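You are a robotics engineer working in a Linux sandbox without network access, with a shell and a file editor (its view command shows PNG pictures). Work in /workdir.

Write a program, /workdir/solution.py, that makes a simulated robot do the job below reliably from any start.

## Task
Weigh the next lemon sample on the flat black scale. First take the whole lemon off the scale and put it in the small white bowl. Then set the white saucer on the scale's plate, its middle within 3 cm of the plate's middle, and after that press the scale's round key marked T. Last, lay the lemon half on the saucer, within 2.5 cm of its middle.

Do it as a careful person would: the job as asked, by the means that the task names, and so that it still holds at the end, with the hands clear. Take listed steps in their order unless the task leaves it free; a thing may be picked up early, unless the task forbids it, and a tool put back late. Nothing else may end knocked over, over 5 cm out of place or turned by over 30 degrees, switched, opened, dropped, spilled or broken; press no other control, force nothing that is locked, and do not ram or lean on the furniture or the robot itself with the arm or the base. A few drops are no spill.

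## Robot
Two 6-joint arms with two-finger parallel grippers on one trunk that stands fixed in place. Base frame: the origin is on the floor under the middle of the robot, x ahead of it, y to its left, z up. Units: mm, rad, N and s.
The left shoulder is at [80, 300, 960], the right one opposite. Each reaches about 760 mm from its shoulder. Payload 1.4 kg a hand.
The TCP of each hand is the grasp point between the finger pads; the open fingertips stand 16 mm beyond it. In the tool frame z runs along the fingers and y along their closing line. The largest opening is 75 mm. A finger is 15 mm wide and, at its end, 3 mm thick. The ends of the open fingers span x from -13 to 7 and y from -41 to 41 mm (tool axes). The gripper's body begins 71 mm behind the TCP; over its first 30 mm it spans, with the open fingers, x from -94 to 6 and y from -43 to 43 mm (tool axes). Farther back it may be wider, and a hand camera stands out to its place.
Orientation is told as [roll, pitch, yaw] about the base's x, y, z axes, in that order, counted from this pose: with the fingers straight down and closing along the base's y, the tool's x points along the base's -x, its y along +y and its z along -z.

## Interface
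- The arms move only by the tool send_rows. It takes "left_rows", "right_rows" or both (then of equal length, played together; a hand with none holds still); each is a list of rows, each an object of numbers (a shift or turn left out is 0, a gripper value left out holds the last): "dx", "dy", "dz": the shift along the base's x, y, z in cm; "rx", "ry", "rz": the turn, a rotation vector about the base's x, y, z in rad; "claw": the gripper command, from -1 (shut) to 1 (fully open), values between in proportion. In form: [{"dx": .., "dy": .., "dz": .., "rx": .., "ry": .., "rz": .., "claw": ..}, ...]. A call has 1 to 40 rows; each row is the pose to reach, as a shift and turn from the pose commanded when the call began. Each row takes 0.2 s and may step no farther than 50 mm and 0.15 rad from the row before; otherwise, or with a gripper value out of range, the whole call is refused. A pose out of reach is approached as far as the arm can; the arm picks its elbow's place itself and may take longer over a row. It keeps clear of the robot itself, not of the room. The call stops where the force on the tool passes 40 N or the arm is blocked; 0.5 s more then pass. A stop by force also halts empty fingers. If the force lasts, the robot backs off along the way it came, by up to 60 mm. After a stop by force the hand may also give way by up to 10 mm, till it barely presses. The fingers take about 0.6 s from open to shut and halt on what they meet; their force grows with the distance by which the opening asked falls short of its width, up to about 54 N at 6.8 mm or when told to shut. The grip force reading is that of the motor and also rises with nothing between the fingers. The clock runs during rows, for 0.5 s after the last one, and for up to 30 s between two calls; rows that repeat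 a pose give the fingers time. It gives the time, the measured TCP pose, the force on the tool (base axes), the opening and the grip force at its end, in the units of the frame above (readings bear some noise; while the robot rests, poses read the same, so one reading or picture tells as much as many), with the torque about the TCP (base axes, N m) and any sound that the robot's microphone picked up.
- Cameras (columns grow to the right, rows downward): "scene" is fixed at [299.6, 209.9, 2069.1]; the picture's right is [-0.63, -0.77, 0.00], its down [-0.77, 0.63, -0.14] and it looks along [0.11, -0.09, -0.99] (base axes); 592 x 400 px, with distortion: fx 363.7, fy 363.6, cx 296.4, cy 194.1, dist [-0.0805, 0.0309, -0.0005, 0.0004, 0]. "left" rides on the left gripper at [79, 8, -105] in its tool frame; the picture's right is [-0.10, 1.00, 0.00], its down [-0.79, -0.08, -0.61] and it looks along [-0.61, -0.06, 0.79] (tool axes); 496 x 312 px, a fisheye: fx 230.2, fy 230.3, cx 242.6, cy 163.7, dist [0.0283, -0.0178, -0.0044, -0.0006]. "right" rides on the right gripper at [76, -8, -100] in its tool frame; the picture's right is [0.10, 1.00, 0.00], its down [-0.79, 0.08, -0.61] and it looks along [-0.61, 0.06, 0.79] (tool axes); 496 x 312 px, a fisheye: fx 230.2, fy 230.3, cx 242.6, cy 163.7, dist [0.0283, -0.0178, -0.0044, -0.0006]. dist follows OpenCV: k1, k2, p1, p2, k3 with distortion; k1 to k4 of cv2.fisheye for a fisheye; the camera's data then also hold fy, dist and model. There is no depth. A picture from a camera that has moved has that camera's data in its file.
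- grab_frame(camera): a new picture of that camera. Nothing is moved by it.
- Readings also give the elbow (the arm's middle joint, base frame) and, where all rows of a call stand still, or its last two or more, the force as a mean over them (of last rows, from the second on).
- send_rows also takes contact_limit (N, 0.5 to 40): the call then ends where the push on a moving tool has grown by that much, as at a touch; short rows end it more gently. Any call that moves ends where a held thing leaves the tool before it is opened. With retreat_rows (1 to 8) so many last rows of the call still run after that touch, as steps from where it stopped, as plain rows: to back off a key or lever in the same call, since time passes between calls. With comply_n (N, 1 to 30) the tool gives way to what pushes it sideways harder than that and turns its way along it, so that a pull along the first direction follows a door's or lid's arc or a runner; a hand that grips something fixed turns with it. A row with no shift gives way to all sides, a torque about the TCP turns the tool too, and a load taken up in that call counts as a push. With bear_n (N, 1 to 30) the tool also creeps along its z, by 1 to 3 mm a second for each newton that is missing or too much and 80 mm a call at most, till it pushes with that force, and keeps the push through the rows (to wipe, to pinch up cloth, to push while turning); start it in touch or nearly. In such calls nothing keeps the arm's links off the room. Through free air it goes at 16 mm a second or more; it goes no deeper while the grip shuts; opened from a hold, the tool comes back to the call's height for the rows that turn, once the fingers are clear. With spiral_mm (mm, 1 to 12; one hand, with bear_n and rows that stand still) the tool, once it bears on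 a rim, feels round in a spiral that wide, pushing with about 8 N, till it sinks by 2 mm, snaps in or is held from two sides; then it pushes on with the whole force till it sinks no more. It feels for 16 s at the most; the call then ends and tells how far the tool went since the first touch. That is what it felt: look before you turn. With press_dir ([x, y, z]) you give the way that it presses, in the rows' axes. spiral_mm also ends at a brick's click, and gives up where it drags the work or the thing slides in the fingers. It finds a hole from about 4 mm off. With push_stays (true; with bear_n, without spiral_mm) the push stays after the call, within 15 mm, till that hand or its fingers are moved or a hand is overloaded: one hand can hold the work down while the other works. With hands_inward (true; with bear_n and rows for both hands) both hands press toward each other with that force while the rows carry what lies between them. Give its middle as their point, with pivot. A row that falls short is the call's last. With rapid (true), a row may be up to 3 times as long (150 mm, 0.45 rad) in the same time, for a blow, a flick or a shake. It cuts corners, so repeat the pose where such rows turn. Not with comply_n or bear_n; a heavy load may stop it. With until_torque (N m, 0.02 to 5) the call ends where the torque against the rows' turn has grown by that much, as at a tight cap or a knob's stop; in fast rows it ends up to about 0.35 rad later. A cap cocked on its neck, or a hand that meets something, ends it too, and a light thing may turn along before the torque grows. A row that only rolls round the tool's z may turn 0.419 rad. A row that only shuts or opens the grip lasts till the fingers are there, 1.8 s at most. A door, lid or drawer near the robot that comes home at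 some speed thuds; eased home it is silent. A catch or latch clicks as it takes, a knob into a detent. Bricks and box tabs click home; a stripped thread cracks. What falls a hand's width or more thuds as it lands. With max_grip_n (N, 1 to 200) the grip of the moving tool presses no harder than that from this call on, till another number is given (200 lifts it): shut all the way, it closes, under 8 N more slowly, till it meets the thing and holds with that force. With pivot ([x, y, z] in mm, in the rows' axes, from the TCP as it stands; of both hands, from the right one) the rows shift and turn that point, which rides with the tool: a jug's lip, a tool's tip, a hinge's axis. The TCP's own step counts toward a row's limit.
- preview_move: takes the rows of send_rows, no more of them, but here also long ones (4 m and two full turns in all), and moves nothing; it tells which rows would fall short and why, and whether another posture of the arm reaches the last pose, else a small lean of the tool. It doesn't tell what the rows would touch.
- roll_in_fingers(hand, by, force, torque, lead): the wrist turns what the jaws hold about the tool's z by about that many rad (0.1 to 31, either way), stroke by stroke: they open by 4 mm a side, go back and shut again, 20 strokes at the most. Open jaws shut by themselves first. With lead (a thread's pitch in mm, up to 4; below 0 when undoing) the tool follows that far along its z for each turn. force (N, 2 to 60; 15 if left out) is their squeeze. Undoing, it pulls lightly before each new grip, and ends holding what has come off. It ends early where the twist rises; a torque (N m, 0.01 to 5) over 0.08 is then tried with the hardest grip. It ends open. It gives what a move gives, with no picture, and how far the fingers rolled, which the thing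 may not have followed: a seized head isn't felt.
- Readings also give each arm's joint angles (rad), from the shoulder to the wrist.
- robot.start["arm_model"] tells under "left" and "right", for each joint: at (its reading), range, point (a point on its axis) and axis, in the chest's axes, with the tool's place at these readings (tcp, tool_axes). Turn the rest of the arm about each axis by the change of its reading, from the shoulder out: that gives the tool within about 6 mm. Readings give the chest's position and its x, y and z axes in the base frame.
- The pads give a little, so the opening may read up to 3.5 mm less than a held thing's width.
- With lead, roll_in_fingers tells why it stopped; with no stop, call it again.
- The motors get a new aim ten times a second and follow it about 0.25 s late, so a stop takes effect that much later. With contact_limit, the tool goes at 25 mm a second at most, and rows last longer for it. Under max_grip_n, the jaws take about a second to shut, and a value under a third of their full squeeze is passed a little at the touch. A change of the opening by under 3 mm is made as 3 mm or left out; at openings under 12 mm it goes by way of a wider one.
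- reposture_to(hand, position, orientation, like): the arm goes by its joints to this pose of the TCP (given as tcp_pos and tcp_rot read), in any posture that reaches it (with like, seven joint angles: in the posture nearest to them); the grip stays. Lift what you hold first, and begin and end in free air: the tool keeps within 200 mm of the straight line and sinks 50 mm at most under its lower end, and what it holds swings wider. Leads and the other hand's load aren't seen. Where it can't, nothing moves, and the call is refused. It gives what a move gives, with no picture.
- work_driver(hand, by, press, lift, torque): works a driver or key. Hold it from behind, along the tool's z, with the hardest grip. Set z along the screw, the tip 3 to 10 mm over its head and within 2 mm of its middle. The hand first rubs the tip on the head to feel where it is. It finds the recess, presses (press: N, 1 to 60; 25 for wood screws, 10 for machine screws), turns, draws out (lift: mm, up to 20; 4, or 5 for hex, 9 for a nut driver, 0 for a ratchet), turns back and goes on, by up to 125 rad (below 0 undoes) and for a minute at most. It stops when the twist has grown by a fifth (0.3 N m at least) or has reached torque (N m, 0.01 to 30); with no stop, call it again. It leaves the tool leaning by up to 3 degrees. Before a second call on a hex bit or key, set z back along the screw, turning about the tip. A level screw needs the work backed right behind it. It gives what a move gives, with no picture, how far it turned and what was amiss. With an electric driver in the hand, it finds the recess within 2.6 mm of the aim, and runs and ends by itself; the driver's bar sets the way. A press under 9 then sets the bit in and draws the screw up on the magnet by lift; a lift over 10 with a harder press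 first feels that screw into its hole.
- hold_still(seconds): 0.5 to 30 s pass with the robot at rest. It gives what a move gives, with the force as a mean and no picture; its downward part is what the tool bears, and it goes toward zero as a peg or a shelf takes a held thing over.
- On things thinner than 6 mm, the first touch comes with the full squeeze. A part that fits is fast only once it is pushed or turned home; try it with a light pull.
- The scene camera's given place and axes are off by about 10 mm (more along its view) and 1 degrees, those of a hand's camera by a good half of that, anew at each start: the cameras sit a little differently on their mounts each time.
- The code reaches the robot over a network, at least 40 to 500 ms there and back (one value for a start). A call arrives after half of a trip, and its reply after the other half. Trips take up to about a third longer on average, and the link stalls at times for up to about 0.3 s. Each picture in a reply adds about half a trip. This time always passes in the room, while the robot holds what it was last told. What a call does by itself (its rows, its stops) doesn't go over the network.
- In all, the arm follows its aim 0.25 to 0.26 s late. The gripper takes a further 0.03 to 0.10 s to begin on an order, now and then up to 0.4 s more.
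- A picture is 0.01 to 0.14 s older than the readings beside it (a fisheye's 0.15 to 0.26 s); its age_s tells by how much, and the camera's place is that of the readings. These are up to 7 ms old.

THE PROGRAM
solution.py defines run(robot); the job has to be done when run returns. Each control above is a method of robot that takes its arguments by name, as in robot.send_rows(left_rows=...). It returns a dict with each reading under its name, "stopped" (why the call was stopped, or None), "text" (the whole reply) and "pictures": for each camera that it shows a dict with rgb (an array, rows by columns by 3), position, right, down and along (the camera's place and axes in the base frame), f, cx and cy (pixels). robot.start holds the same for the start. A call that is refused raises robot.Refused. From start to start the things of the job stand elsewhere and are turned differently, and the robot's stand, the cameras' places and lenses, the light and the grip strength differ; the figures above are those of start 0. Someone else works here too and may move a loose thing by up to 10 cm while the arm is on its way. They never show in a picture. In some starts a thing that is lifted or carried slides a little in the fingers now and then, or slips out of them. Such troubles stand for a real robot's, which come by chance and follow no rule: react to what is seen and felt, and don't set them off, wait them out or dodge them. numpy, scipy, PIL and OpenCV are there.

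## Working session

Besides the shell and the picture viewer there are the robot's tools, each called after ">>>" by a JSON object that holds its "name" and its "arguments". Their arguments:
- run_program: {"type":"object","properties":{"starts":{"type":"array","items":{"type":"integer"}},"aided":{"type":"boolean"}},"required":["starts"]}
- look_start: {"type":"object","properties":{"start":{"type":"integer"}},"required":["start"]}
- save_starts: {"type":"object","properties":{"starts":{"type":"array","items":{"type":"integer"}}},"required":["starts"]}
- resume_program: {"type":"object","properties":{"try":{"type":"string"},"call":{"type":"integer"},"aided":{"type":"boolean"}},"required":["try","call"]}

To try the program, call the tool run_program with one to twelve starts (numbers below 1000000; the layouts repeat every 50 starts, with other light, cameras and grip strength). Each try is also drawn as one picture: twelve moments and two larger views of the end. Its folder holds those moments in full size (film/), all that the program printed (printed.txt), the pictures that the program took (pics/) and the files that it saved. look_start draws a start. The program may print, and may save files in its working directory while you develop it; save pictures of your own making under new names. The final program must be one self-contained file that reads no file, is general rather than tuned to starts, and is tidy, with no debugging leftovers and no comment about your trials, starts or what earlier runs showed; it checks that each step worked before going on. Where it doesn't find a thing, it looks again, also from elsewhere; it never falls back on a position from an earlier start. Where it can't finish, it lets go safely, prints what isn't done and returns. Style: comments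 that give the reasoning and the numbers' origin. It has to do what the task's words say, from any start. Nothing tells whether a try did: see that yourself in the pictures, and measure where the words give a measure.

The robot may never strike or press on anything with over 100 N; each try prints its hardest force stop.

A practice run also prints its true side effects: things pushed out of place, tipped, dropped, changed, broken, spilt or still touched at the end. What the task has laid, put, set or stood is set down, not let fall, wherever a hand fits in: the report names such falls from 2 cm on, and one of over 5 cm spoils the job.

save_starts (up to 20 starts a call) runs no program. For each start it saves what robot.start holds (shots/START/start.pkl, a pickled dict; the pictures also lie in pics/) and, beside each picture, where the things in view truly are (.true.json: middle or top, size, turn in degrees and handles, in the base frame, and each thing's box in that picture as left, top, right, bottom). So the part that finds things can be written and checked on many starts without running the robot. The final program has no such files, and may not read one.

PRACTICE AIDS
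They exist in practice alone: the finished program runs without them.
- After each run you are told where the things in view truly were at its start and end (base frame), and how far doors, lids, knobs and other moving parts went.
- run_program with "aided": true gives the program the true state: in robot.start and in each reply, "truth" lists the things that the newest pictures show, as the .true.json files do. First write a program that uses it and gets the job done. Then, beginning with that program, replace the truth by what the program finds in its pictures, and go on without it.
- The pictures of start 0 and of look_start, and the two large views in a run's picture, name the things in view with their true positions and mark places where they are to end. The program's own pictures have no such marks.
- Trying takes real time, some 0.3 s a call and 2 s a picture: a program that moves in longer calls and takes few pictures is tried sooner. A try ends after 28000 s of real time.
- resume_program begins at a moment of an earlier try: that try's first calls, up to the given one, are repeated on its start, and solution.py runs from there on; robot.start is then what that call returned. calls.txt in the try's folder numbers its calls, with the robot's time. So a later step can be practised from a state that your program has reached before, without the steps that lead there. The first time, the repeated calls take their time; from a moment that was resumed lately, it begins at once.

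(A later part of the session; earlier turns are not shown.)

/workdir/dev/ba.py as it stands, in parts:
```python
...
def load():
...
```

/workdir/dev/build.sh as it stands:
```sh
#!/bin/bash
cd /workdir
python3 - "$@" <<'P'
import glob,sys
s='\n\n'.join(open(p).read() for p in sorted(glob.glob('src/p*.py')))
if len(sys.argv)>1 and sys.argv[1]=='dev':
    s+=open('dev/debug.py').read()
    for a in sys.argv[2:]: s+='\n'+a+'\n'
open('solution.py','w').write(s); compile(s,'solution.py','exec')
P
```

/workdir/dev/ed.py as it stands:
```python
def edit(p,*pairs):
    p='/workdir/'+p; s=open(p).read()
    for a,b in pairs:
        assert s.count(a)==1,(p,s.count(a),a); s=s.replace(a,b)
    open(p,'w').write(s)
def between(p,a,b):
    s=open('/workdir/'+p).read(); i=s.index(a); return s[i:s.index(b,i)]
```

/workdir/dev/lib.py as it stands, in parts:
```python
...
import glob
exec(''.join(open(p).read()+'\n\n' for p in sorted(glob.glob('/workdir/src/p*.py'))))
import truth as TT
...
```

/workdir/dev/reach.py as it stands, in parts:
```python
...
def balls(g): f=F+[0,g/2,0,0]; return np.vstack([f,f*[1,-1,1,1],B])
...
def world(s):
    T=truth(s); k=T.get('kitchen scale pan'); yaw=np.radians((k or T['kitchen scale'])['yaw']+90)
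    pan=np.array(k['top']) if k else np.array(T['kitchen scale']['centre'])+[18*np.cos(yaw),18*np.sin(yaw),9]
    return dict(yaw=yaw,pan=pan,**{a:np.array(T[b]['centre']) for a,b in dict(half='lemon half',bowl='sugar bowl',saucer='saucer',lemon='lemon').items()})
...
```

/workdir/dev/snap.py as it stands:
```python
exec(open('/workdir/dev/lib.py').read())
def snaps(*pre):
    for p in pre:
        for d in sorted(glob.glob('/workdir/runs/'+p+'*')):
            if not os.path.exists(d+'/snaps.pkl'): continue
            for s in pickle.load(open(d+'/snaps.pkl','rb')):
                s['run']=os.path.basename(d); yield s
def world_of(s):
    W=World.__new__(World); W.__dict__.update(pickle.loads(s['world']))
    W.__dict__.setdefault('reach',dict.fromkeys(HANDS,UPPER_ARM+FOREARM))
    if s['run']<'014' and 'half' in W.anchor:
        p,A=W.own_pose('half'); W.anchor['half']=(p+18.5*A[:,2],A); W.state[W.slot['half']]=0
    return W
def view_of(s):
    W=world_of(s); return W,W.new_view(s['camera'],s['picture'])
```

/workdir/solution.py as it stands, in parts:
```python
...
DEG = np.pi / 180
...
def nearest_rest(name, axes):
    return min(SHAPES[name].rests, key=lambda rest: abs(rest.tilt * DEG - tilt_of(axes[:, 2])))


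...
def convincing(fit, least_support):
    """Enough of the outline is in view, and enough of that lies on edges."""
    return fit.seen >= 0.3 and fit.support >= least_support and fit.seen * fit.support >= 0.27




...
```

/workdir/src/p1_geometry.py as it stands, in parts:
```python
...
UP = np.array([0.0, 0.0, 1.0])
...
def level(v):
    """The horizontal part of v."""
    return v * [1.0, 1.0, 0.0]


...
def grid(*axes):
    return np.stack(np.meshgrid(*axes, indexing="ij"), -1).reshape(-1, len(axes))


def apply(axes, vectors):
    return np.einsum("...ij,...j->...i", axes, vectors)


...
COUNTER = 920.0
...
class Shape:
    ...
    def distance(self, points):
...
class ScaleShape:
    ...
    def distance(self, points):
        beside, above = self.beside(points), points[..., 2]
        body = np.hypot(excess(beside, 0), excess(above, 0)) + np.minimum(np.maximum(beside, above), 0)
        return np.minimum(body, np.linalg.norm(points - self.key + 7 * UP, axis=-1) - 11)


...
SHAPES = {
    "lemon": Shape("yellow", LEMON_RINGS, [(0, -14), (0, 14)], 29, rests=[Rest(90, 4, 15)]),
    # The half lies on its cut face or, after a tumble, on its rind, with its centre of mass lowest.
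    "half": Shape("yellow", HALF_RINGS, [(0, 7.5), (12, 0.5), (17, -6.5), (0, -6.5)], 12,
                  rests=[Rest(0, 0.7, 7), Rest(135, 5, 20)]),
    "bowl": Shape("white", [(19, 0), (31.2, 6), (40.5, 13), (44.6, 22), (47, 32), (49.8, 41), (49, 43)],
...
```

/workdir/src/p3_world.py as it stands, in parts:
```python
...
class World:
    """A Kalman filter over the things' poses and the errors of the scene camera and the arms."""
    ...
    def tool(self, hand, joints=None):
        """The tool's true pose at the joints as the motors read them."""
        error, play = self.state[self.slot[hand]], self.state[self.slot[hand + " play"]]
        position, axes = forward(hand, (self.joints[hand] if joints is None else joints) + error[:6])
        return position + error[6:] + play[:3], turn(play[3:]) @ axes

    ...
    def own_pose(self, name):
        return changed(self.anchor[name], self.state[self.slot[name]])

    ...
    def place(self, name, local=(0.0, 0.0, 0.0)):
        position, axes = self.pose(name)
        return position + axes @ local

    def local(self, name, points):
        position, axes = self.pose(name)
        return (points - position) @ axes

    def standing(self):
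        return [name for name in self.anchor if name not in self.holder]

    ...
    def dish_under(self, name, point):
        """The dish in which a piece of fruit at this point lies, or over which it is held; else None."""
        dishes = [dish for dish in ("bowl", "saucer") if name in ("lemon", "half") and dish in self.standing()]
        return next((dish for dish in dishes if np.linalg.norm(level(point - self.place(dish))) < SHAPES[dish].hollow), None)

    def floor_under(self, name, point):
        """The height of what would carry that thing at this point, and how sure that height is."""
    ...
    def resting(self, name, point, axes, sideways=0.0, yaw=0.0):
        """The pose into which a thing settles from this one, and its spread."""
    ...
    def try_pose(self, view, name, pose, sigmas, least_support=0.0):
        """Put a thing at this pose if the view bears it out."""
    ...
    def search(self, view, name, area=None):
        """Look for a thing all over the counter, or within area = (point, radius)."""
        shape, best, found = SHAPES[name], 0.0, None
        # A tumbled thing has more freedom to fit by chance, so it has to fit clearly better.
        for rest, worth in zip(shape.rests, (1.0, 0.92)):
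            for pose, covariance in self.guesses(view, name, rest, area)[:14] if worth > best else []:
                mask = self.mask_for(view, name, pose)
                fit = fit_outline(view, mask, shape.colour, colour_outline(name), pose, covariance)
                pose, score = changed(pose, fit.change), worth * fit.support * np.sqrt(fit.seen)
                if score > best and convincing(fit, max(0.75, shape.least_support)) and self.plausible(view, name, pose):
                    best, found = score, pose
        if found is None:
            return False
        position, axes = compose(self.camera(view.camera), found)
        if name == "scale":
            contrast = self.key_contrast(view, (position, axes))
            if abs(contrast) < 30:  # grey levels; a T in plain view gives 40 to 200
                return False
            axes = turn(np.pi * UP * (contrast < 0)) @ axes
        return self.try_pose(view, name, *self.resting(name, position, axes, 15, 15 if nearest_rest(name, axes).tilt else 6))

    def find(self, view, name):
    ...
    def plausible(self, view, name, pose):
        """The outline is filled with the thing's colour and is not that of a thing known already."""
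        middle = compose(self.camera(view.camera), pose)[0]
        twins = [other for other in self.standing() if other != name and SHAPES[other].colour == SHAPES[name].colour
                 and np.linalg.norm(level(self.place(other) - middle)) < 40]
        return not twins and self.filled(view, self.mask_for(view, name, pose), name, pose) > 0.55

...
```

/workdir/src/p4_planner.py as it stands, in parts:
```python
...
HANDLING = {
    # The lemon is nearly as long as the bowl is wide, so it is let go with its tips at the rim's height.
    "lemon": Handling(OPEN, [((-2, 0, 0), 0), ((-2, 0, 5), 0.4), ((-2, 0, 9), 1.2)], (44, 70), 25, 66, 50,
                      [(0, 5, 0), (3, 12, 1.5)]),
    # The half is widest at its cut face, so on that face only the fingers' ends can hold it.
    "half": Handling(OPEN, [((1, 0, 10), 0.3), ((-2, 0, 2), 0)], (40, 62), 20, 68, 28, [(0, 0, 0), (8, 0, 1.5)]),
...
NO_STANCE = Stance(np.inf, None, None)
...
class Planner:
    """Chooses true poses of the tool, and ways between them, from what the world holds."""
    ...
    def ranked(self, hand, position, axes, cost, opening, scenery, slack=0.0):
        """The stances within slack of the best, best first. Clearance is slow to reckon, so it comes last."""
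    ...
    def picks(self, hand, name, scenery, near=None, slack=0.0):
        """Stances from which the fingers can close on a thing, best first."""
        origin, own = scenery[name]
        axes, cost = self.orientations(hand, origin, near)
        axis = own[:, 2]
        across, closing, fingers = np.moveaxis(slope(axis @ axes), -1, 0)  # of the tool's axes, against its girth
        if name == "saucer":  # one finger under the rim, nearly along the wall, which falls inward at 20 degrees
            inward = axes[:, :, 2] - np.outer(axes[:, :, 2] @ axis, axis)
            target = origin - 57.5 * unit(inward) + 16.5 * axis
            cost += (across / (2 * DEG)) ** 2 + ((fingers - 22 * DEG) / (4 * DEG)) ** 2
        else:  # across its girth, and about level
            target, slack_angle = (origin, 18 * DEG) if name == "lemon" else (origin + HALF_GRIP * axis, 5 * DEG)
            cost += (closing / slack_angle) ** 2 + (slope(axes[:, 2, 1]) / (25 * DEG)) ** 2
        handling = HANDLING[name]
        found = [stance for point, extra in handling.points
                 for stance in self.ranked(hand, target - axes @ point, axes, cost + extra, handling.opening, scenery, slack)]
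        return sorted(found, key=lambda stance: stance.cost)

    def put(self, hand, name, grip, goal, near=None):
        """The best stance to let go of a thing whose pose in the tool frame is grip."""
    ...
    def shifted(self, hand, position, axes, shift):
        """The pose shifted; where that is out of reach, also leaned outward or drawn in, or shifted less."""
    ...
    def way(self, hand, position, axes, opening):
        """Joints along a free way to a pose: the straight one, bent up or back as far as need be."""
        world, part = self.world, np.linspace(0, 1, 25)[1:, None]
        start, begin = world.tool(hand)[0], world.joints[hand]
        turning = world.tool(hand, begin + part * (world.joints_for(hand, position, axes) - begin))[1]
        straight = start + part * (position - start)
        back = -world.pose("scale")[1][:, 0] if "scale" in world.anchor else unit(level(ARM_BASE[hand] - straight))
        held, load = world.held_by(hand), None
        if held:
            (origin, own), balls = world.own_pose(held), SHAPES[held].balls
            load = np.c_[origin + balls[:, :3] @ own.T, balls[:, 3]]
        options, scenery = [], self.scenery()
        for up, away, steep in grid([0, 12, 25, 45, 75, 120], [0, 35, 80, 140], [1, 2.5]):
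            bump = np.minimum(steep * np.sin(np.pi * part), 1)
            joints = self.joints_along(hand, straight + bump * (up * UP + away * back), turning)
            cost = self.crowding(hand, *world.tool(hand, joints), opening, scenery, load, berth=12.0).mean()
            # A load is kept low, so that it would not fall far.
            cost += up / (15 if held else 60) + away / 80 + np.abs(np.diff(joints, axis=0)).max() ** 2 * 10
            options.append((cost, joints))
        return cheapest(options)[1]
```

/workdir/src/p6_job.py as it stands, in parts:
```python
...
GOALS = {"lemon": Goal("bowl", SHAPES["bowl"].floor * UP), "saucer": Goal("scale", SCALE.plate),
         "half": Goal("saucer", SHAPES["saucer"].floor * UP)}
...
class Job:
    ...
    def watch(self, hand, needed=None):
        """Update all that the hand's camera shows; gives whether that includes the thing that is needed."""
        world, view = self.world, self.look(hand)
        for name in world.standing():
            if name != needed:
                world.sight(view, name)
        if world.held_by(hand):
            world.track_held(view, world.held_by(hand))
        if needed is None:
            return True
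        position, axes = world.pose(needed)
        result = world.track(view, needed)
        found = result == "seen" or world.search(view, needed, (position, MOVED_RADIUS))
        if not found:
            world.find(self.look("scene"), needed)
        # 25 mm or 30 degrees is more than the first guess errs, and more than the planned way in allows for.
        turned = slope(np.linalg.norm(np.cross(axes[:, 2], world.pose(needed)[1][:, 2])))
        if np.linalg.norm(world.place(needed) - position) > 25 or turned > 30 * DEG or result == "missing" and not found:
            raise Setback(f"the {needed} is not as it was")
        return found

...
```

```bash
cd /workdir && cat dev/debug.py | head -120; python3 - <<'P'
import pickle
L=pickle.load(open('runs/021_start7/log.pkl','rb'))
print(len(L)); 
for e in L[-12:]:
    print(e[0], str(e[1])[:100], list(e[2].keys())[:30] if isinstance(e[2],dict) else type(e[2]))
P
```

```text
# ======================= DEV ONLY =======================
import pickle as _pk, time as _tm
np.set_printoptions(precision=1, suppress=True, linewidth=220)
_N = dict(lemon='lemon', half='lemon half', bowl='sugar bowl', saucer='saucer', scale='kitchen scale tare button')
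_S = dict(n=0, truth={}, log=[], trace=open('trace.txt', 'w'), t=0, views=[], snaps=[])
def _say(*a):
    print('[%5.1f]' % _S['t'], *a, file=_S['trace'], flush=True)
def _draw(W, view):
    im = view.rgb[..., ::-1].astype(np.uint8).copy()
    def dots(P, c):
        for u, v in view.project(P[unit(P)[:, 2] > 0.2]): cv2.circle(im, (int(round(u)), int(round(v))), 1, c, -1)
    cam = W.camera(view.camera)
    for n in W.anchor:
        pose = within(cam, W.pose(n))
        if unit(pose[0])[2] < 0.3: continue
        r = view.__dict__.get('res', {}).get(n)
        dots(hull_outline(SHAPES[n].points)(*pose)[0][::1 if view.camera in HANDS else 3], {'seen': (0, 0, 255), 'missing': (255, 0, 255)}.get(r, (255, 128, 0)))
        if n == 'scale': dots(pose[0] + (SCALE.key + revolved([(8.5, 0)], 8)) @ pose[1].T, (0, 255, 0))
    return im
_tw = World.text_width
def _flush(W):
    while _S['views']:
        i, v = _S['views'].pop(0); im = _draw(W, v); cv2.putText(im, '%d %s' % (i, v.tag), (4, 14), 0, 0.5, (0, 255, 0), 1); cv2.imwrite('ann_%03d.jpg' % i, im)
        out = []; _S['snaps'].append(dict(i=i, tag=v.tag, camera=v.camera, picture=v.lens, truth=v.truth, res=dict(v.__dict__.get('res', {})), world=_pk.dumps(W.__dict__)))
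        for n, r in v.__dict__.get('res', {}).items():
            e = ''
            if n in W.anchor and _N[n] in v.truth and r != 'hidden':
                loc = dict(lemon=(0, 0, 0), half=(0, 0, 0), bowl=(0, 0, 21.5), saucer=(0, 0, 10), scale=SCALE.key - 2 * UP)[n]
                e = str(W.place(n, loc) - v.truth[_N[n]]['centre'])
            out.append('%s:%s%s%s' % (n, r[0].upper() if r in ('missing', 'unclear') else r[0], v.__dict__.get('fits', {}).get(n, ''), e))
        _say('  view', i, v.camera, ' '.join(out))
        if v.tag.startswith('tare') and v.__dict__.get('res', {}).get('scale') == 'seen': _say('     width', _tw(W, v))
        for n in W.holder:
            p, A = W.own_pose(n); _say('     in hand', n, p, 'axis', A[:, 2] * 100, 'tilt %.1f' % np.degrees(np.arccos(W.pose(n)[1][2, 2])))
def _wrap(cls, name, before=None, after=None):
    f = getattr(cls, name)
    def g(self, *a, **k):
        if before: before(self, *a, **k)
        r = f(self, *a, **k)
        if after: after(self, r, *a, **k)
        return r
    setattr(cls, name, g)
def _nv(W, v, cam, pic):
    v.tag = _S.get('tag', ''); v.truth = dict(_S['truth']); _S['views'].append((_S['n'], v)); _S['n'] += 1
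_wrap(World, 'new_view', lambda W, *a: _flush(W), _nv)
_fo = fit_outline
def fit_outline(*a):
    _S['fit'] = _fo(*a); return _S['fit']
def _si(W, r, v, n, ls=0):
    v.__dict__.setdefault('res', {})[n] = r
    if _S.get('fit') is not None: v.__dict__.setdefault('fits', {})[n] = '(%.0f,%.0f)' % (100 * _S['fit'].seen, 100 * _S['fit'].support)
_wrap(World, 'sight', lambda W, v, n, ls=0: _S.update(fit=None), _si)
_wrap(World, 'search', None, lambda W, r, v, n, area=None: _say('  search', v.camera, n, r, W.place(n) if r else ''))
_wrap(World, 'calibrate_mount', None, lambda W, r, h, p: _say('  calibrate', h, r, 'support %.2f' % _S['fit'].support, _S['fit'].change[:3]))
def _desc(W, h, st):
    if st.position is None: return 'NONE'
    q, b = W.joints_for(h, st.position, st.axes), W.reach_left(h, st.position, st.axes)
    return 'c%.1f %s tilt%.0f side%.0f roll%.0f spare%.0f' % (st.cost, st.position, np.degrees(np.arccos(-st.axes[2, 2])), np.degrees(q[4]), np.degrees(q[5]), b)
def _step(tag):
    def f(J, *a, **k):
        _flush(J.world); _S['tag'] = tag + ' ' + ' '.join(x for x in a if isinstance(x, str)); _say(_S['tag'].upper(), _desc(J.world, a[0], a[2]) if tag == 'pick' else '')
    return f
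for _n in ('pick', 'put', 'tare', 'survey', 'recover', 'let_go', 'prepare', 'put_back', 'give_up'): _wrap(Job, _n, _step(_n))
def _gl(J, r, h, p, R, tol=np.inf):
    e = pose_change(J.world.tool(h), (p, R)); _say('  glide', h, p, 'err', e[:3], np.degrees(e[3:]), 'F', _S['F'][h])
_wrap(Job, 'glide', lambda J, *a, **k: _flush(J.world), _gl)
_wrap(Job, 'travel', lambda J, *a, **k: _flush(J.world), lambda J, r, h, p, R, o=None: _say('  travel', h, p, 'err', J.world.tool(h)[0] - p))
_wrap(Arms, 'set_fingers', lambda A, *a: _flush(A.world), lambda A, r, h, o, f=200: _say('  fingers', h, o, '->', A.world.opening[h], 'force', _S['G'][h]))
def _pp(P, r, h, n, grip, goal, near=None):
    if n in P.world.holder: _flush(P.world); _say('  plan put', _desc(P.world, h, r), 'relay' if goal.taker else '')
_wrap(Planner, 'put', None, _pp)
_wrap(World, 'text_width', None, lambda W, r, v: _say('  text width', r))
_wrap(Arms, 'send', None, lambda A, r, h, aims, o=None, **k: 'contact_limit' in k and _say('  pressed F', _S['F'][h], 'tip-key', A.world.tool(h)[0] + A.world.tool(h)[1] @ FINGERTIP - A.world.place('scale', SCALE.key)))
_si0 = Setback.__init__
def _sb(self, *a): Exception.__init__(self, *a); _say('SETBACK', *a)
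Setback.__init__ = _sb
class _Spy:
    def __init__(s, r): s.r = r; s.start = r.start; s.Refused = r.Refused; s.t(r.start)
    def t(s, r):
        if r.get('truth'): _S['truth'] = {o['name']: o for o in r['truth']}
    def send_rows(s, **k):
        r = s.r.send_rows(**k); _S['t'] = r['t']; _S['F'] = {h: r[h + '_ft_force'] for h in HANDS}; _S['G'] = {h: r[h + '_grasp_force'] for h in HANDS}
        extra = [l for l in r['text'].split('\n') if l and not l.startswith(('t:', 'left_', 'right_', 'chest', 'left joints', 'right joints', 'stops so far'))]
        if extra or r['stopped']: _say('  !!', r['stopped'], extra)
        _S['log'].append(('rows', k, {a: b for a, b in r.items() if a != 'truth'})); return r
    def grab_frame(s, **k):
        r = s.r.grab_frame(**k); s.t(r); _S['log'].append(('pic', k, r)); return r
    def __getattr__(s, n): return getattr(s.r, n)
_run = run
_ji = Job.__init__
def _jinit(J, r): _ji(J, r); _S['job'] = J
Job.__init__ = _jinit
def run(robot):
    try: _run(_Spy(robot))
    finally:
        _flush(_S['job'].world); _pk.dump((dict(robot.start), _S['log']), open('log.pkl', 'wb')); _pk.dump(_S['snaps'], open('snaps.pkl', 'wb'))
2Traceback (most recent call last):
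  File "<stdin>", line 5, in <module>
KeyError: 0
```

```bash
cd /workdir && cat > dev/t_nudge.py <<'P'
import pickle,glob,numpy as np,os
np.set_printoptions(precision=1,suppress=True)
_N = dict(lemon='lemon', half='lemon half', bowl='sugar bowl', saucer='saucer')
for d in sorted(glob.glob('runs/01[3-9]_*')+glob.glob('runs/02*')):
    if not os.path.exists(d+'/snaps.pkl'): continue
    S=pickle.load(open(d+'/snaps.pkl','rb'))
    out=[]
    for a,b in zip(S,S[1:]):
        for n in ('saucer','bowl'):
            if n.upper() in a['tag'].upper() or n.upper() in b['tag'].upper(): continue
            if _N[n] in a['truth'] and _N[n] in b['truth']:
                m=np.array(b['truth'][_N[n]]['centre'])-a['truth'][_N[n]]['centre']
                if np.linalg.norm(m)>2.5: out.append('%s %s [%s>%s]'%(n,m,a['tag'],b['tag']))
    print(d[5:],' | '.join(out))
P
python3 dev/t_nudge.py
```

```text
013_start10 
013_start13 
013_start14 
013_start16 
013_start17 
013_start19 saucer [25. 79.  0.] [pick right half>put right half]
013_start20 
013_start21 bowl [-2. -2.  0.] [put right lemon>survey ]
013_start23 
013_start26 
014_start14 
014_start17 
014_start19 
014_start21 
014_start32 
014_start35 
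014_start48 saucer [2. 5. 0.] [pick left half>put left half]
015_start29 bowl [-2. -2.  0.] [put right lemon>survey ]
015_start30 bowl [-17.   0.   0.] [put right lemon>survey ]
015_start31 
015_start33 
015_start34 bowl [-11.   0.   0.] [put right lemon>survey ] | bowl [-10.  -1.   9.] [survey >survey ] | bowl [-2.  1. -7.] [survey >survey ] | bowl [-6.  0.  1.] [survey >survey ] | bowl [-4. -2.  0.] [put right lemon>survey ]
015_start36 
015_start37 
015_start38 
015_start39 
015_start40 bowl [-2. -2.  0.] [put right lemon>survey ]
017_start34 saucer [ 122. -250.   17.] [survey >survey ]
017_start43 
017_start45 
017_start46 
017_start47 
018_start34 
019_start34 bowl [-4. -2.  0.] [put right lemon>survey ]
019_start35 bowl [-2. -2.  0.] [put right lemon>survey ]
019_start48 bowl [-3.  1.  0.] [put right lemon>survey ]
020_start1 bowl [-2. -6.  0.] [pick right lemon>survey ]
020_start13 bowl [-7.  0.  0.] [pick right lemon>survey ]
020_start2 bowl [ -7. -27.   0.] [pick right lemon>survey ]
020_start5 saucer [4. 7. 0.] [pick left half>pick left half]
020_start9 
021_start10 bowl [-1. -3.  0.] [put right lemon>survey ]
021_start12 bowl [-4. -4.  0.] [put right lemon>survey ] | saucer [1. 4. 0.] [pick left half>survey ]
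021_start16 
021_start3 bowl [-2. -2.  0.] [put right lemon>survey ]
021_start4 saucer [2. 7. 0.] [pick right half>pick right half]
021_start7 saucer [ 4. 21.  0.] [pick left half>put left half]
```

```bash
cd /workdir && cat dev/t_snap.py | head -30; cat > dev/t_carry.py <<'P'
import pickle,glob,numpy as np,os,sys
src='\n\n'.join(open(p).read() for p in sorted(glob.glob('src/p*.py')))
exec(src)
np.set_printoptions(precision=1,suppress=True,linewidth=200)
for d in sorted(glob.glob('runs/01[5-9]_*')+glob.glob('runs/02*')):
    if not os.path.exists(d+'/snaps.pkl'): continue
    S=pickle.load(open(d+'/snaps.pkl','rb'))
    for a,b in zip(S,S[1:]):
        if not(a['tag'].startswith('pick') and b['tag'].startswith('put')): continue
        _,hand,name=a['tag'].split()
        if name not in sys.argv[1:]: continue
        W=World.__new__(World); W.__dict__.update(pickle.loads(a['world']))
        if not hasattr(W,'reach') or name not in W.holder: continue
        W2=World.__new__(World); W2.__dict__.update(pickle.loads(b['world']))
        P=Planner(W)
        goal=GOALS[name]
        if np.linalg.norm(level(W2.place(name)-W2.place(goal.carrier,goal.point)))>60: continue
        st=P.put(hand,name,W.own_pose(name),goal)
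        if st is NO_STANCE: continue
        tp=P.shifted(hand,st.position,st.axes,HANDLING[name].lift*UP)
        J=P.way(hand,*tp,W.opening[hand])
        J=np.vstack([W.joints[hand],J]); J=np.array([np.interp(np.linspace(0,24,97),np.arange(25),c) for c in J.T]).T
        pos,ax=W.tool(hand,J); o,own=W.own_pose(name)
        pts=pos[:,None]+apply(ax[:,None],o+SHAPES[name].points@own.T)
        cl={n:SHAPES[n].distance(W.local(n,pts)).min(1) for n in W.standing()}
        low=pts[...,2].min(1)-COUNTER
        fl=np.array([W.floor_under(name,p)[0] for p in pts.mean(1)])-COUNTER
        print(d[5:],hand,name,'min clear',{n:round(float(c.min())) for n,c in cl.items() if c.min()<30},'low start %.0f max %.0f end %.0f; fall max %.0f'%(low[0],low.max(),low[-1],(low-fl).max()),'end err z %.1f'%(W2.tool(hand)[0][2]-tp[0][2]))
P
python3 dev/t_carry.py half
```

```text
exec(open('/workdir/dev/snap.py').read())
import collections
_fo=fit_outline
def fit_outline(*a):
    global FIT; FIT=_fo(*a); return FIT
C=collections.Counter()
for s in snaps(*sys.argv[1:]):
    if s['camera']=='scene': continue
    for n in s['res']:
        W,v=view_of(s)
        if n not in W.anchor: continue
        FIT=None; p0=W.place(n); pose=within(W.camera(v.camera),W.pose(n))
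        f=W.filled(v,W.mask_for(v,n,pose),n,pose) if unit(pose[0])[2]>.4 else 0
        r=W.track(v,n); C[n,r]+=1
        if r=='missing' or r!=s['res'][n] or np.linalg.norm(W.place(n)-p0)>3: print(s['run'],s['i'],s['tag'],n,s['res'][n],'->',r,'(%.0f,%.0f)'%(100*FIT.seen,100*FIT.support) if FIT else '','fill %.2f'%f,W.place(n)-p0)
print(sorted(C.items()))
017_start43 left half min clear {'saucer': 5, 'scale': 22} low start 23 max 53 end 53; fall max 43 end err z 12.5
017_start45 right half min clear {'saucer': 6, 'scale': 20} low start 25 max 52 end 52; fall max 40 end err z 0.6
017_start46 right half min clear {'saucer': 8, 'bowl': 18, 'lemon': 19, 'scale': 26} low start 25 max 52 end 52; fall max 46 end err z 2.0
017_start47 right half min clear {'saucer': 6, 'scale': 23} low start 24 max 53 end 53; fall max 43 end err z 2.4
018_start34 right half min clear {'saucer': 8, 'scale': 26} low start 30 max 52 end 52; fall max 45 end err z 2.1
019_start34 right half min clear {'saucer': 10, 'scale': 27} low start 27 max 52 end 52; fall max 45 end err z 1.4
019_start35 right half min clear {'saucer': 10, 'scale': 27} low start 27 max 52 end 52; fall max 45 end err z 2.0
019_start48 left half min clear {'saucer': 10, 'scale': 26} low start 22 max 60 end 53; fall max 48 end err z -7.6
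020_start1 right half min clear {'saucer': 13, 'bowl': 10, 'scale': 29} low start 24 max 60 end 52; fall max 47 end err z 5.5
020_start2 right half min clear {'saucer': 16, 'scale': 0} low start 12 max 59 end 52; fall max 37 end err z -0.2
020_start5 left half min clear {'saucer': 22} low start 59 max 59 end 53; fall max 34 end err z 0.9
020_start9 left half min clear {'saucer': 8, 'bowl': 15, 'lemon': 25, 'scale': 16} low start 26 max 52 end 52; fall max 39 end err z 2.0
021_start10 right half min clear {'saucer': 4, 'scale': 13} low start 29 max 61 end 52; fall max 48 end err z 1.5
021_start16 right half min clear {'saucer': 5, 'scale': 22} low start 24 max 60 end 53; fall max 47 end err z -5.8
021_start3 right half min clear {'saucer': 15, 'scale': 30} low start 30 max 55 end 52; fall max 53 end err z 3.0
021_start4 right half min clear {'saucer': 24} low start 49 max 53 end 53; fall max 28 end err z -1.7
021_start7 left half min clear {'saucer': 5, 'scale': 24} low start 34 max 52 end 52; fall max 45 end err z -8.1
```

```bash
cd /workdir && cp -r src src_bak_021 && python3 dev/t_carry.py lemon saucer > /tmp/before.txt; python3 - <<'P'
exec(open('dev/ed.py').read())
edit('src/p4_planner.py',
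("""            load = np.c_[origin + balls[:, :3] @ own.T, balls[:, 3]]
""","""            load = np.c_[origin + balls[:, :3] @ own.T, balls[:, 3] + 8]  # a loaded arm's height errs by as much
"""),
("grid([0, 12, 25, 45, 75, 120], [0, 35, 80, 140], [1, 2.5])","grid([0, 6, 12, 18, 27, 45, 75, 120], [0, 35, 80, 140], [1, 2.5])"))
P
python3 dev/t_carry.py half; python3 dev/t_carry.py lemon saucer > /tmp/after.txt; paste -d'\n' /tmp/before.txt /tmp/after.txt | cut -c1-150 | head -80
```

```text
017_start43 left half min clear {'saucer': 17} low start 23 max 61 end 53; fall max 55 end err z 12.5
017_start45 right half min clear {'saucer': 18} low start 25 max 60 end 52; fall max 52 end err z 0.6
017_start46 right half min clear {'saucer': 20, 'bowl': 20, 'lemon': 24} low start 25 max 60 end 52; fall max 58 end err z 2.0
017_start47 right half min clear {'saucer': 18} low start 24 max 61 end 53; fall max 55 end err z 2.4
018_start34 right half min clear {'saucer': 20} low start 30 max 61 end 52; fall max 57 end err z 2.1
019_start34 right half min clear {'saucer': 16} low start 27 max 54 end 52; fall max 51 end err z 1.4
019_start35 right half min clear {'saucer': 16} low start 27 max 54 end 52; fall max 51 end err z 2.0
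019_start48 left half min clear {'saucer': 15} low start 22 max 66 end 53; fall max 54 end err z -7.6
020_start1 right half min clear {'saucer': 19, 'bowl': 10} low start 24 max 66 end 52; fall max 53 end err z 5.5
020_start2 right half min clear {'saucer': 18, 'scale': 0} low start 12 max 59 end 52; fall max 49 end err z -0.2
020_start5 left half min clear {'saucer': 22} low start 59 max 59 end 53; fall max 34 end err z 0.9
020_start9 left half min clear {'saucer': 20, 'bowl': 15, 'lemon': 25, 'scale': 28} low start 26 max 60 end 52; fall max 51 end err z 2.0
021_start10 right half min clear {'saucer': 7, 'scale': 13} low start 29 max 76 end 52; fall max 63 end err z 1.5
021_start16 right half min clear {'saucer': 20, 'scale': 26} low start 24 max 75 end 53; fall max 62 end err z -5.8
021_start3 right half min clear {'saucer': 15} low start 30 max 61 end 52; fall max 53 end err z 3.0
021_start4 right half min clear {'saucer': 24} low start 49 max 53 end 53; fall max 28 end err z -1.7
021_start7 left half min clear {'saucer': 17} low start 34 max 62 end 52; fall max 57 end err z -8.1
017_start43 right lemon min clear {'bowl': 16} low start 61 max 61 end 61; fall max 61 end err z 10.8
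017_start43 right lemon min clear {'bowl': 16} low start 61 max 61 end 61; fall max 61 end err z 10.8
017_start43 left saucer min clear {'scale': 15} low start 24 max 40 end 40; fall max 35 end err z -0.1
017_start43 left saucer min clear {'scale': 15} low start 24 max 40 end 40; fall max 35 end err z -0.1
017_start45 right lemon min clear {'bowl': 21} low start 64 max 67 end 67; fall max 67 end err z -4.6
017_start45 right lemon min clear {'bowl': 21} low start 64 max 67 end 67; fall max 67 end err z -4.6
017_start45 left saucer min clear {'scale': 13} low start 19 max 40 end 40; fall max 32 end err z -2.4
017_start45 left saucer min clear {'scale': 19} low start 19 max 43 end 40; fall max 38 end err z -2.4
017_start46 right lemon min clear {'bowl': 22} low start 65 max 68 end 68; fall max 68 end err z 0.1
017_start46 right lemon min clear {'bowl': 22} low start 65 max 68 end 68; fall max 68 end err z 0.1
017_start46 right saucer min clear {'scale': 13} low start 17 max 40 end 40; fall max 33 end err z 4.7
017_start46 right saucer min clear {'scale': 19} low start 17 max 43 end 40; fall max 39 end err z 4.7
017_start47 right lemon min clear {'bowl': 21} low start 61 max 69 end 69; fall max 68 end err z 7.7
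017_start47 right lemon min clear {'bowl': 21} low start 61 max 69 end 69; fall max 68 end err z 7.7
017_start47 left saucer min clear {'scale': 17} low start 24 max 40 end 40; fall max 36 end err z -6.3
017_start47 left saucer min clear {'scale': 17} low start 24 max 40 end 40; fall max 36 end err z -6.3
018_start34 right lemon min clear {'bowl': 19} low start 57 max 70 end 70; fall max 67 end err z -4.1
018_start34 right lemon min clear {'bowl': 19} low start 57 max 70 end 70; fall max 67 end err z -4.1
018_start34 right saucer min clear {'scale': 11} low start 1 max 48 end 40; fall max 31 end err z -14.1
018_start34 right saucer min clear {'scale': 13} low start 1 max 50 end 40; fall max 33 end err z -14.1
019_start34 right lemon min clear {'bowl': 22} low start 66 max 70 end 70; fall max 70 end err z 6.1
019_start34 right lemon min clear {'bowl': 22} low start 66 max 70 end 70; fall max 70 end err z 6.1
019_start34 left saucer min clear {'scale': 12} low start 14 max 40 end 40; fall max 31 end err z -1.3
019_start34 left saucer min clear {'scale': 17} low start 14 max 40 end 40; fall max 37 end err z -1.3
019_start35 right lemon min clear {'bowl': 22} low start 67 max 68 end 68; fall max 68 end err z 2.3
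019_start35 right lemon min clear {'bowl': 22} low start 67 max 68 end 68; fall max 68 end err z 2.3
019_start35 left saucer min clear {'scale': 16} low start 20 max 40 end 40; fall max 34 end err z -3.3
019_start35 left saucer min clear {'scale': 16} low start 20 max 40 end 40; fall max 34 end err z -3.3
019_start48 right lemon min clear {'bowl': 21} low start 63 max 68 end 68; fall max 68 end err z 8.1
019_start48 right lemon min clear {'bowl': 21} low start 63 max 68 end 68; fall max 68 end err z 8.1
019_start48 left saucer min clear {'scale': 7} low start 15 max 40 end 40; fall max 28 end err z 2.4
019_start48 left saucer min clear {'scale': 19} low start 15 max 48 end 40; fall max 40 end err z 2.4
020_start13 left saucer min clear {'scale': 14} low start 26 max 40 end 40; fall max 34 end err z -8.0
020_start13 left saucer min clear {'scale': 20} low start 26 max 44 end 40; fall max 40 end err z -8.0
020_start2 right lemon min clear {'bowl': 9} low start 46 max 63 end 63; fall max 58 end err z 9.3
020_start2 right lemon min clear {'bowl': 15} low start 46 max 67 end 63; fall max 64 end err z 9.3
020_start2 right saucer min clear {'scale': 16} low start 24 max 40 end 40; fall max 34 end err z 4.8
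020_start2 right saucer min clear {'scale': 16} low start 24 max 40 end 40; fall max 34 end err z 4.8
020_start5 right lemon min clear {'bowl': 17} low start 66 max 66 end 62; fall max 65 end err z -1.9
020_start5 right lemon min clear {'bowl': 17} low start 66 max 66 end 62; fall max 65 end err z -1.9
020_start5 left saucer min clear {'scale': 20} low start 38 max 40 end 40; fall max 22 end err z 3.3
020_start5 left saucer min clear {'scale': 20} low start 38 max 40 end 40; fall max 22 end err z 3.3
020_start9 left lemon min clear {'bowl': 8} low start 48 max 61 end 61; fall max 55 end err z -0.8
020_start9 left lemon min clear {'bowl': 18} low start 48 max 71 end 61; fall max 67 end err z -0.8
020_start9 left saucer min clear {'scale': 6} low start 16 max 40 end 40; fall max 25 end err z 1.4
020_start9 left saucer min clear {'scale': 16} low start 16 max 40 end 40; fall max 36 end err z 1.4
021_start10 right lemon min clear {'bowl': 17} low start 71 max 71 end 64; fall max 69 end err z 8.8
021_start10 right lemon min clear {'bowl': 17} low start 71 max 71 end 64; fall max 69 end err z 8.8
021_start10 left saucer min clear {'scale': 14} low start 21 max 40 end 40; fall max 33 end err z 0.2
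021_start10 left saucer min clear {'scale': 20} low start 21 max 43 end 40; fall max 39 end err z 0.2
021_start12 right lemon min clear {'bowl': 20} low start 66 max 76 end 76; fall max 75 end err z -3.6
021_start12 right lemon min clear {'bowl': 20} low start 66 max 76 end 76; fall max 75 end err z -3.6
021_start12 left saucer min clear {'scale': 16} low start 16 max 40 end 40; fall max 34 end err z -0.8
021_start12 left saucer min clear {'scale': 16} low start 16 max 40 end 40; fall max 34 end err z -0.8
021_start16 right lemon min clear {'bowl': 15} low start 63 max 63 end 63; fall max 63 end err z -1.7
021_start16 right lemon min clear {'bowl': 15} low start 63 max 63 end 63; fall max 63 end err z -1.7
021_start16 left saucer min clear {'scale': 15} low start 19 max 40 end 40; fall max 34 end err z -0.3
021_start16 left saucer min clear {'scale': 15} low start 19 max 40 end 40; fall max 34 end err z -0.3
021_start3 right lemon min clear {'bowl': 16} low start 67 max 67 end 61; fall max 65 end err z 3.7
021_start3 right lemon min clear {'bowl': 16} low start 67 max 67 end 61; fall max 65 end err z 3.7
021_start3 left saucer min clear {'scale': 14} low start 20 max 40 end 40; fall max 34 end err z -2.3
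021_start3 left saucer min clear {'scale': 20} low start 20 max 43 end 40; fall max 40 end err z -2.3
021_start4 right lemon min clear {'bowl': 18} low start 70 max 70 end 61; fall max 66 end err z -2.6
021_start4 right lemon min clear {'bowl': 18} low start 70 max 70 end 61; fall max 66 end err z -2.6
021_start4 right saucer min clear {'scale': 16} low start 22 max 40 end 40; fall max 35 end err z 11.1
021_start4 right saucer min clear {'scale': 16} low start 22 max 40 end 40; fall max 35 end err z 11.1
021_start7 right lemon min clear {'bowl': 16} low start 69 max 69 end 65; fall max 69 end err z 6.2
021_start7 right lemon min clear {'bowl': 16} low start 69 max 69 end 65; fall max 69 end err z 6.2
021_start7 left saucer min clear {'scale': 9} low start 17 max 40 end 40; fall max 30 end err z -0.6
021_start7 left saucer min clear {'scale': 15} low start 17 max 43 end 40; fall max 36 end err z -0.6
```

```bash
cd /workdir && python3 - <<'P'
exec(open('dev/ed.py').read())
edit('src/p4_planner.py',
("""balls[:, 3] + 8]  # a loaded arm's height errs by as much
""","""balls[:, 3] + 4]  # padded for the loaded arm's uneven sag
"""),
("""        found = [stance for point, extra in handling.points
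                 for stance in self.ranked(hand, target - axes @ point, axes, cost + extra, handling.opening, scenery, slack)]
        return""","""        found = []
        for point, extra in HANDLING[name].points:
            found += self.ranked(hand, target - axes @ point, axes, cost + extra, HANDLING[name].opening, scenery, slack)
        return"""),
("""        handling = HANDLING[name]
        found = []
        for point, extra in HANDLING[name].points:
            found += self.ranked(hand, target - axes @ point, axes, cost + extra, HANDLING[name].opening, scenery, slack)
""","""        found, handling = [], HANDLING[name]
        for point, extra in handling.points:
            found += self.ranked(hand, target - axes @ point, axes, cost + extra, handling.opening, scenery, slack)
"""))
edit('src/p3_world.py',
("""        dishes = [dish for dish in ("bowl", "saucer") if name in ("lemon", "half") and dish in self.standing()]
        return next((dish for dish in dishes if np.linalg.norm(level(point - self.place(dish))) < SHAPES[dish].hollow), None)
""","""        if name in ("lemon", "half"):
            for dish in ("bowl", "saucer"):
                if dish in self.standing() and np.linalg.norm(level(point - self.place(dish))) < SHAPES[dish].hollow:
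                    return dish
        return None
"""),
("""                if score > best and convincing(fit, max(0.75, shape.least_support)) and self.plausible(view, name, pose):
""","""                if score > best and convincing(fit, least_support) and self.plausible(view, name, pose):
"""),
("""        shape, best, found = SHAPES[name], 0.0, None
""","""        shape, best, found = SHAPES[name], 0.0, None
        least_support = max(0.75, shape.least_support)  # among so many guesses, some fit fairly well by chance
"""),
("""        return self.try_pose(view, name, *self.resting(name, position, axes, 15, 15 if nearest_rest(name, axes).tilt else 6))
""","""        yaw_doubt = 15 if nearest_rest(name, axes).tilt else 6
        return self.try_pose(view, name, *self.resting(name, position, axes, 15, yaw_doubt))
"""))
edit('src/p6_job.py',
("""        if np.linalg.norm(world.place(needed) - position) > 25 or turned > 30 * DEG or result == "missing" and not found:
""","""        moved = np.linalg.norm(world.place(needed) - position) > 25 or turned > 30 * DEG
        if moved or result == "missing" and not found:
"""))
P
python3 dev/t_carry.py half; awk 'length>120 {print FILENAME":"FNR": "length}' src/*.py
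dev/build.sh && python3 - <<'P'
import ast,re,collections
s=open('/workdir/solution.py').read()
t=ast.parse(s)
names=collections.Counter(re.findall(r'[A-Za-z_][A-Za-z_0-9]*',s))
for n in ast.walk(t):
    if isinstance(n,(ast.FunctionDef,ast.ClassDef)) and names[n.name]<2: print('unused def',n.name)
    if isinstance(n,ast.Name) and isinstance(n.ctx,ast.Store) and names[n.id]<2: print('unused',n.id,n.lineno)
    if isinstance(n,ast.FunctionDef):
        st={x.id for x in ast.walk(n) if isinstance(x,ast.Name) and isinstance(x.ctx,ast.Store)}|{a.arg for a in n.args.args}
        ld={x.id for x in ast.walk(n) if isinstance(x,ast.Name) and isinstance(x.ctx,ast.Load)}
        for u in st-ld-{'_','self'}: print('local unused',n.name,u)
print(len(s.split('\n')))
P
grep -nE "open\(|pickle|truth|print\(|start [0-9]|trial|debug" solution.py
```

```text
017_start43 left half min clear {'saucer': 11, 'scale': 28} low start 23 max 55 end 53; fall max 49 end err z 12.5
017_start45 right half min clear {'saucer': 12, 'scale': 26} low start 25 max 54 end 52; fall max 46 end err z 0.6
017_start46 right half min clear {'saucer': 14, 'bowl': 19, 'lemon': 22} low start 25 max 55 end 52; fall max 52 end err z 2.0
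017_start47 right half min clear {'saucer': 12, 'scale': 29} low start 24 max 55 end 53; fall max 49 end err z 2.4
018_start34 right half min clear {'saucer': 14} low start 30 max 55 end 52; fall max 51 end err z 2.1
019_start34 right half min clear {'saucer': 10, 'scale': 27} low start 27 max 52 end 52; fall max 45 end err z 1.4
019_start35 right half min clear {'saucer': 10, 'scale': 27} low start 27 max 52 end 52; fall max 45 end err z 2.0
019_start48 left half min clear {'saucer': 15, 'scale': 27} low start 22 max 58 end 53; fall max 54 end err z -7.6
020_start1 right half min clear {'saucer': 13, 'bowl': 10, 'scale': 29} low start 24 max 60 end 52; fall max 47 end err z 5.5
020_start2 right half min clear {'saucer': 10, 'scale': 0} low start 12 max 52 end 52; fall max 37 end err z -0.2
020_start5 left half min clear {'saucer': 22} low start 59 max 59 end 53; fall max 34 end err z 0.9
020_start9 left half min clear {'saucer': 14, 'bowl': 15, 'lemon': 25, 'scale': 22} low start 26 max 54 end 52; fall max 45 end err z 2.0
021_start10 right half min clear {'saucer': 6, 'scale': 13} low start 29 max 67 end 52; fall max 54 end err z 1.5
021_start16 right half min clear {'saucer': 11, 'scale': 24} low start 24 max 66 end 53; fall max 53 end err z -5.8
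021_start3 right half min clear {'saucer': 15} low start 30 max 61 end 52; fall max 53 end err z 3.0
021_start4 right half min clear {'saucer': 24} low start 49 max 53 end 53; fall max 28 end err z -1.7
021_start7 left half min clear {'saucer': 11} low start 34 max 56 end 52; fall max 51 end err z -8.1
1562
1541:                print(f"Setback: {why}.")
1555:            print(f"The hands may not be clear: {why}.")
1561:        print("Not done: " + "; ".join(STEP_WORDS[step] for step in undone) + ".")
```

```bash
cd /workdir && ls runs | sed 's/.*start//' | sort -n | uniq -c | awk '{printf "%s(%s) ",$2,$1}'; echo
```

```text
0(4) 1(2) 2(2) 3(3) 4(2) 5(2) 6(1) 7(2) 8(3) 9(2) 10(3) 11(1) 12(2) 13(2) 14(2) 15(1) 16(3) 17(2) 18(1) 19(2) 20(1) 21(2) 22(1) 23(2) 24(1) 25(1) 26(1) 27(2) 28(2) 29(1) 30(1) 31(1) 32(1) 33(1) 34(5) 35(3) 36(1) 37(1) 38(1) 39(1) 40(1) 41(1) 42(1) 43(1) 44(1) 45(1) 46(1) 47(1) 48(3) 49(1) 74(1) 
```

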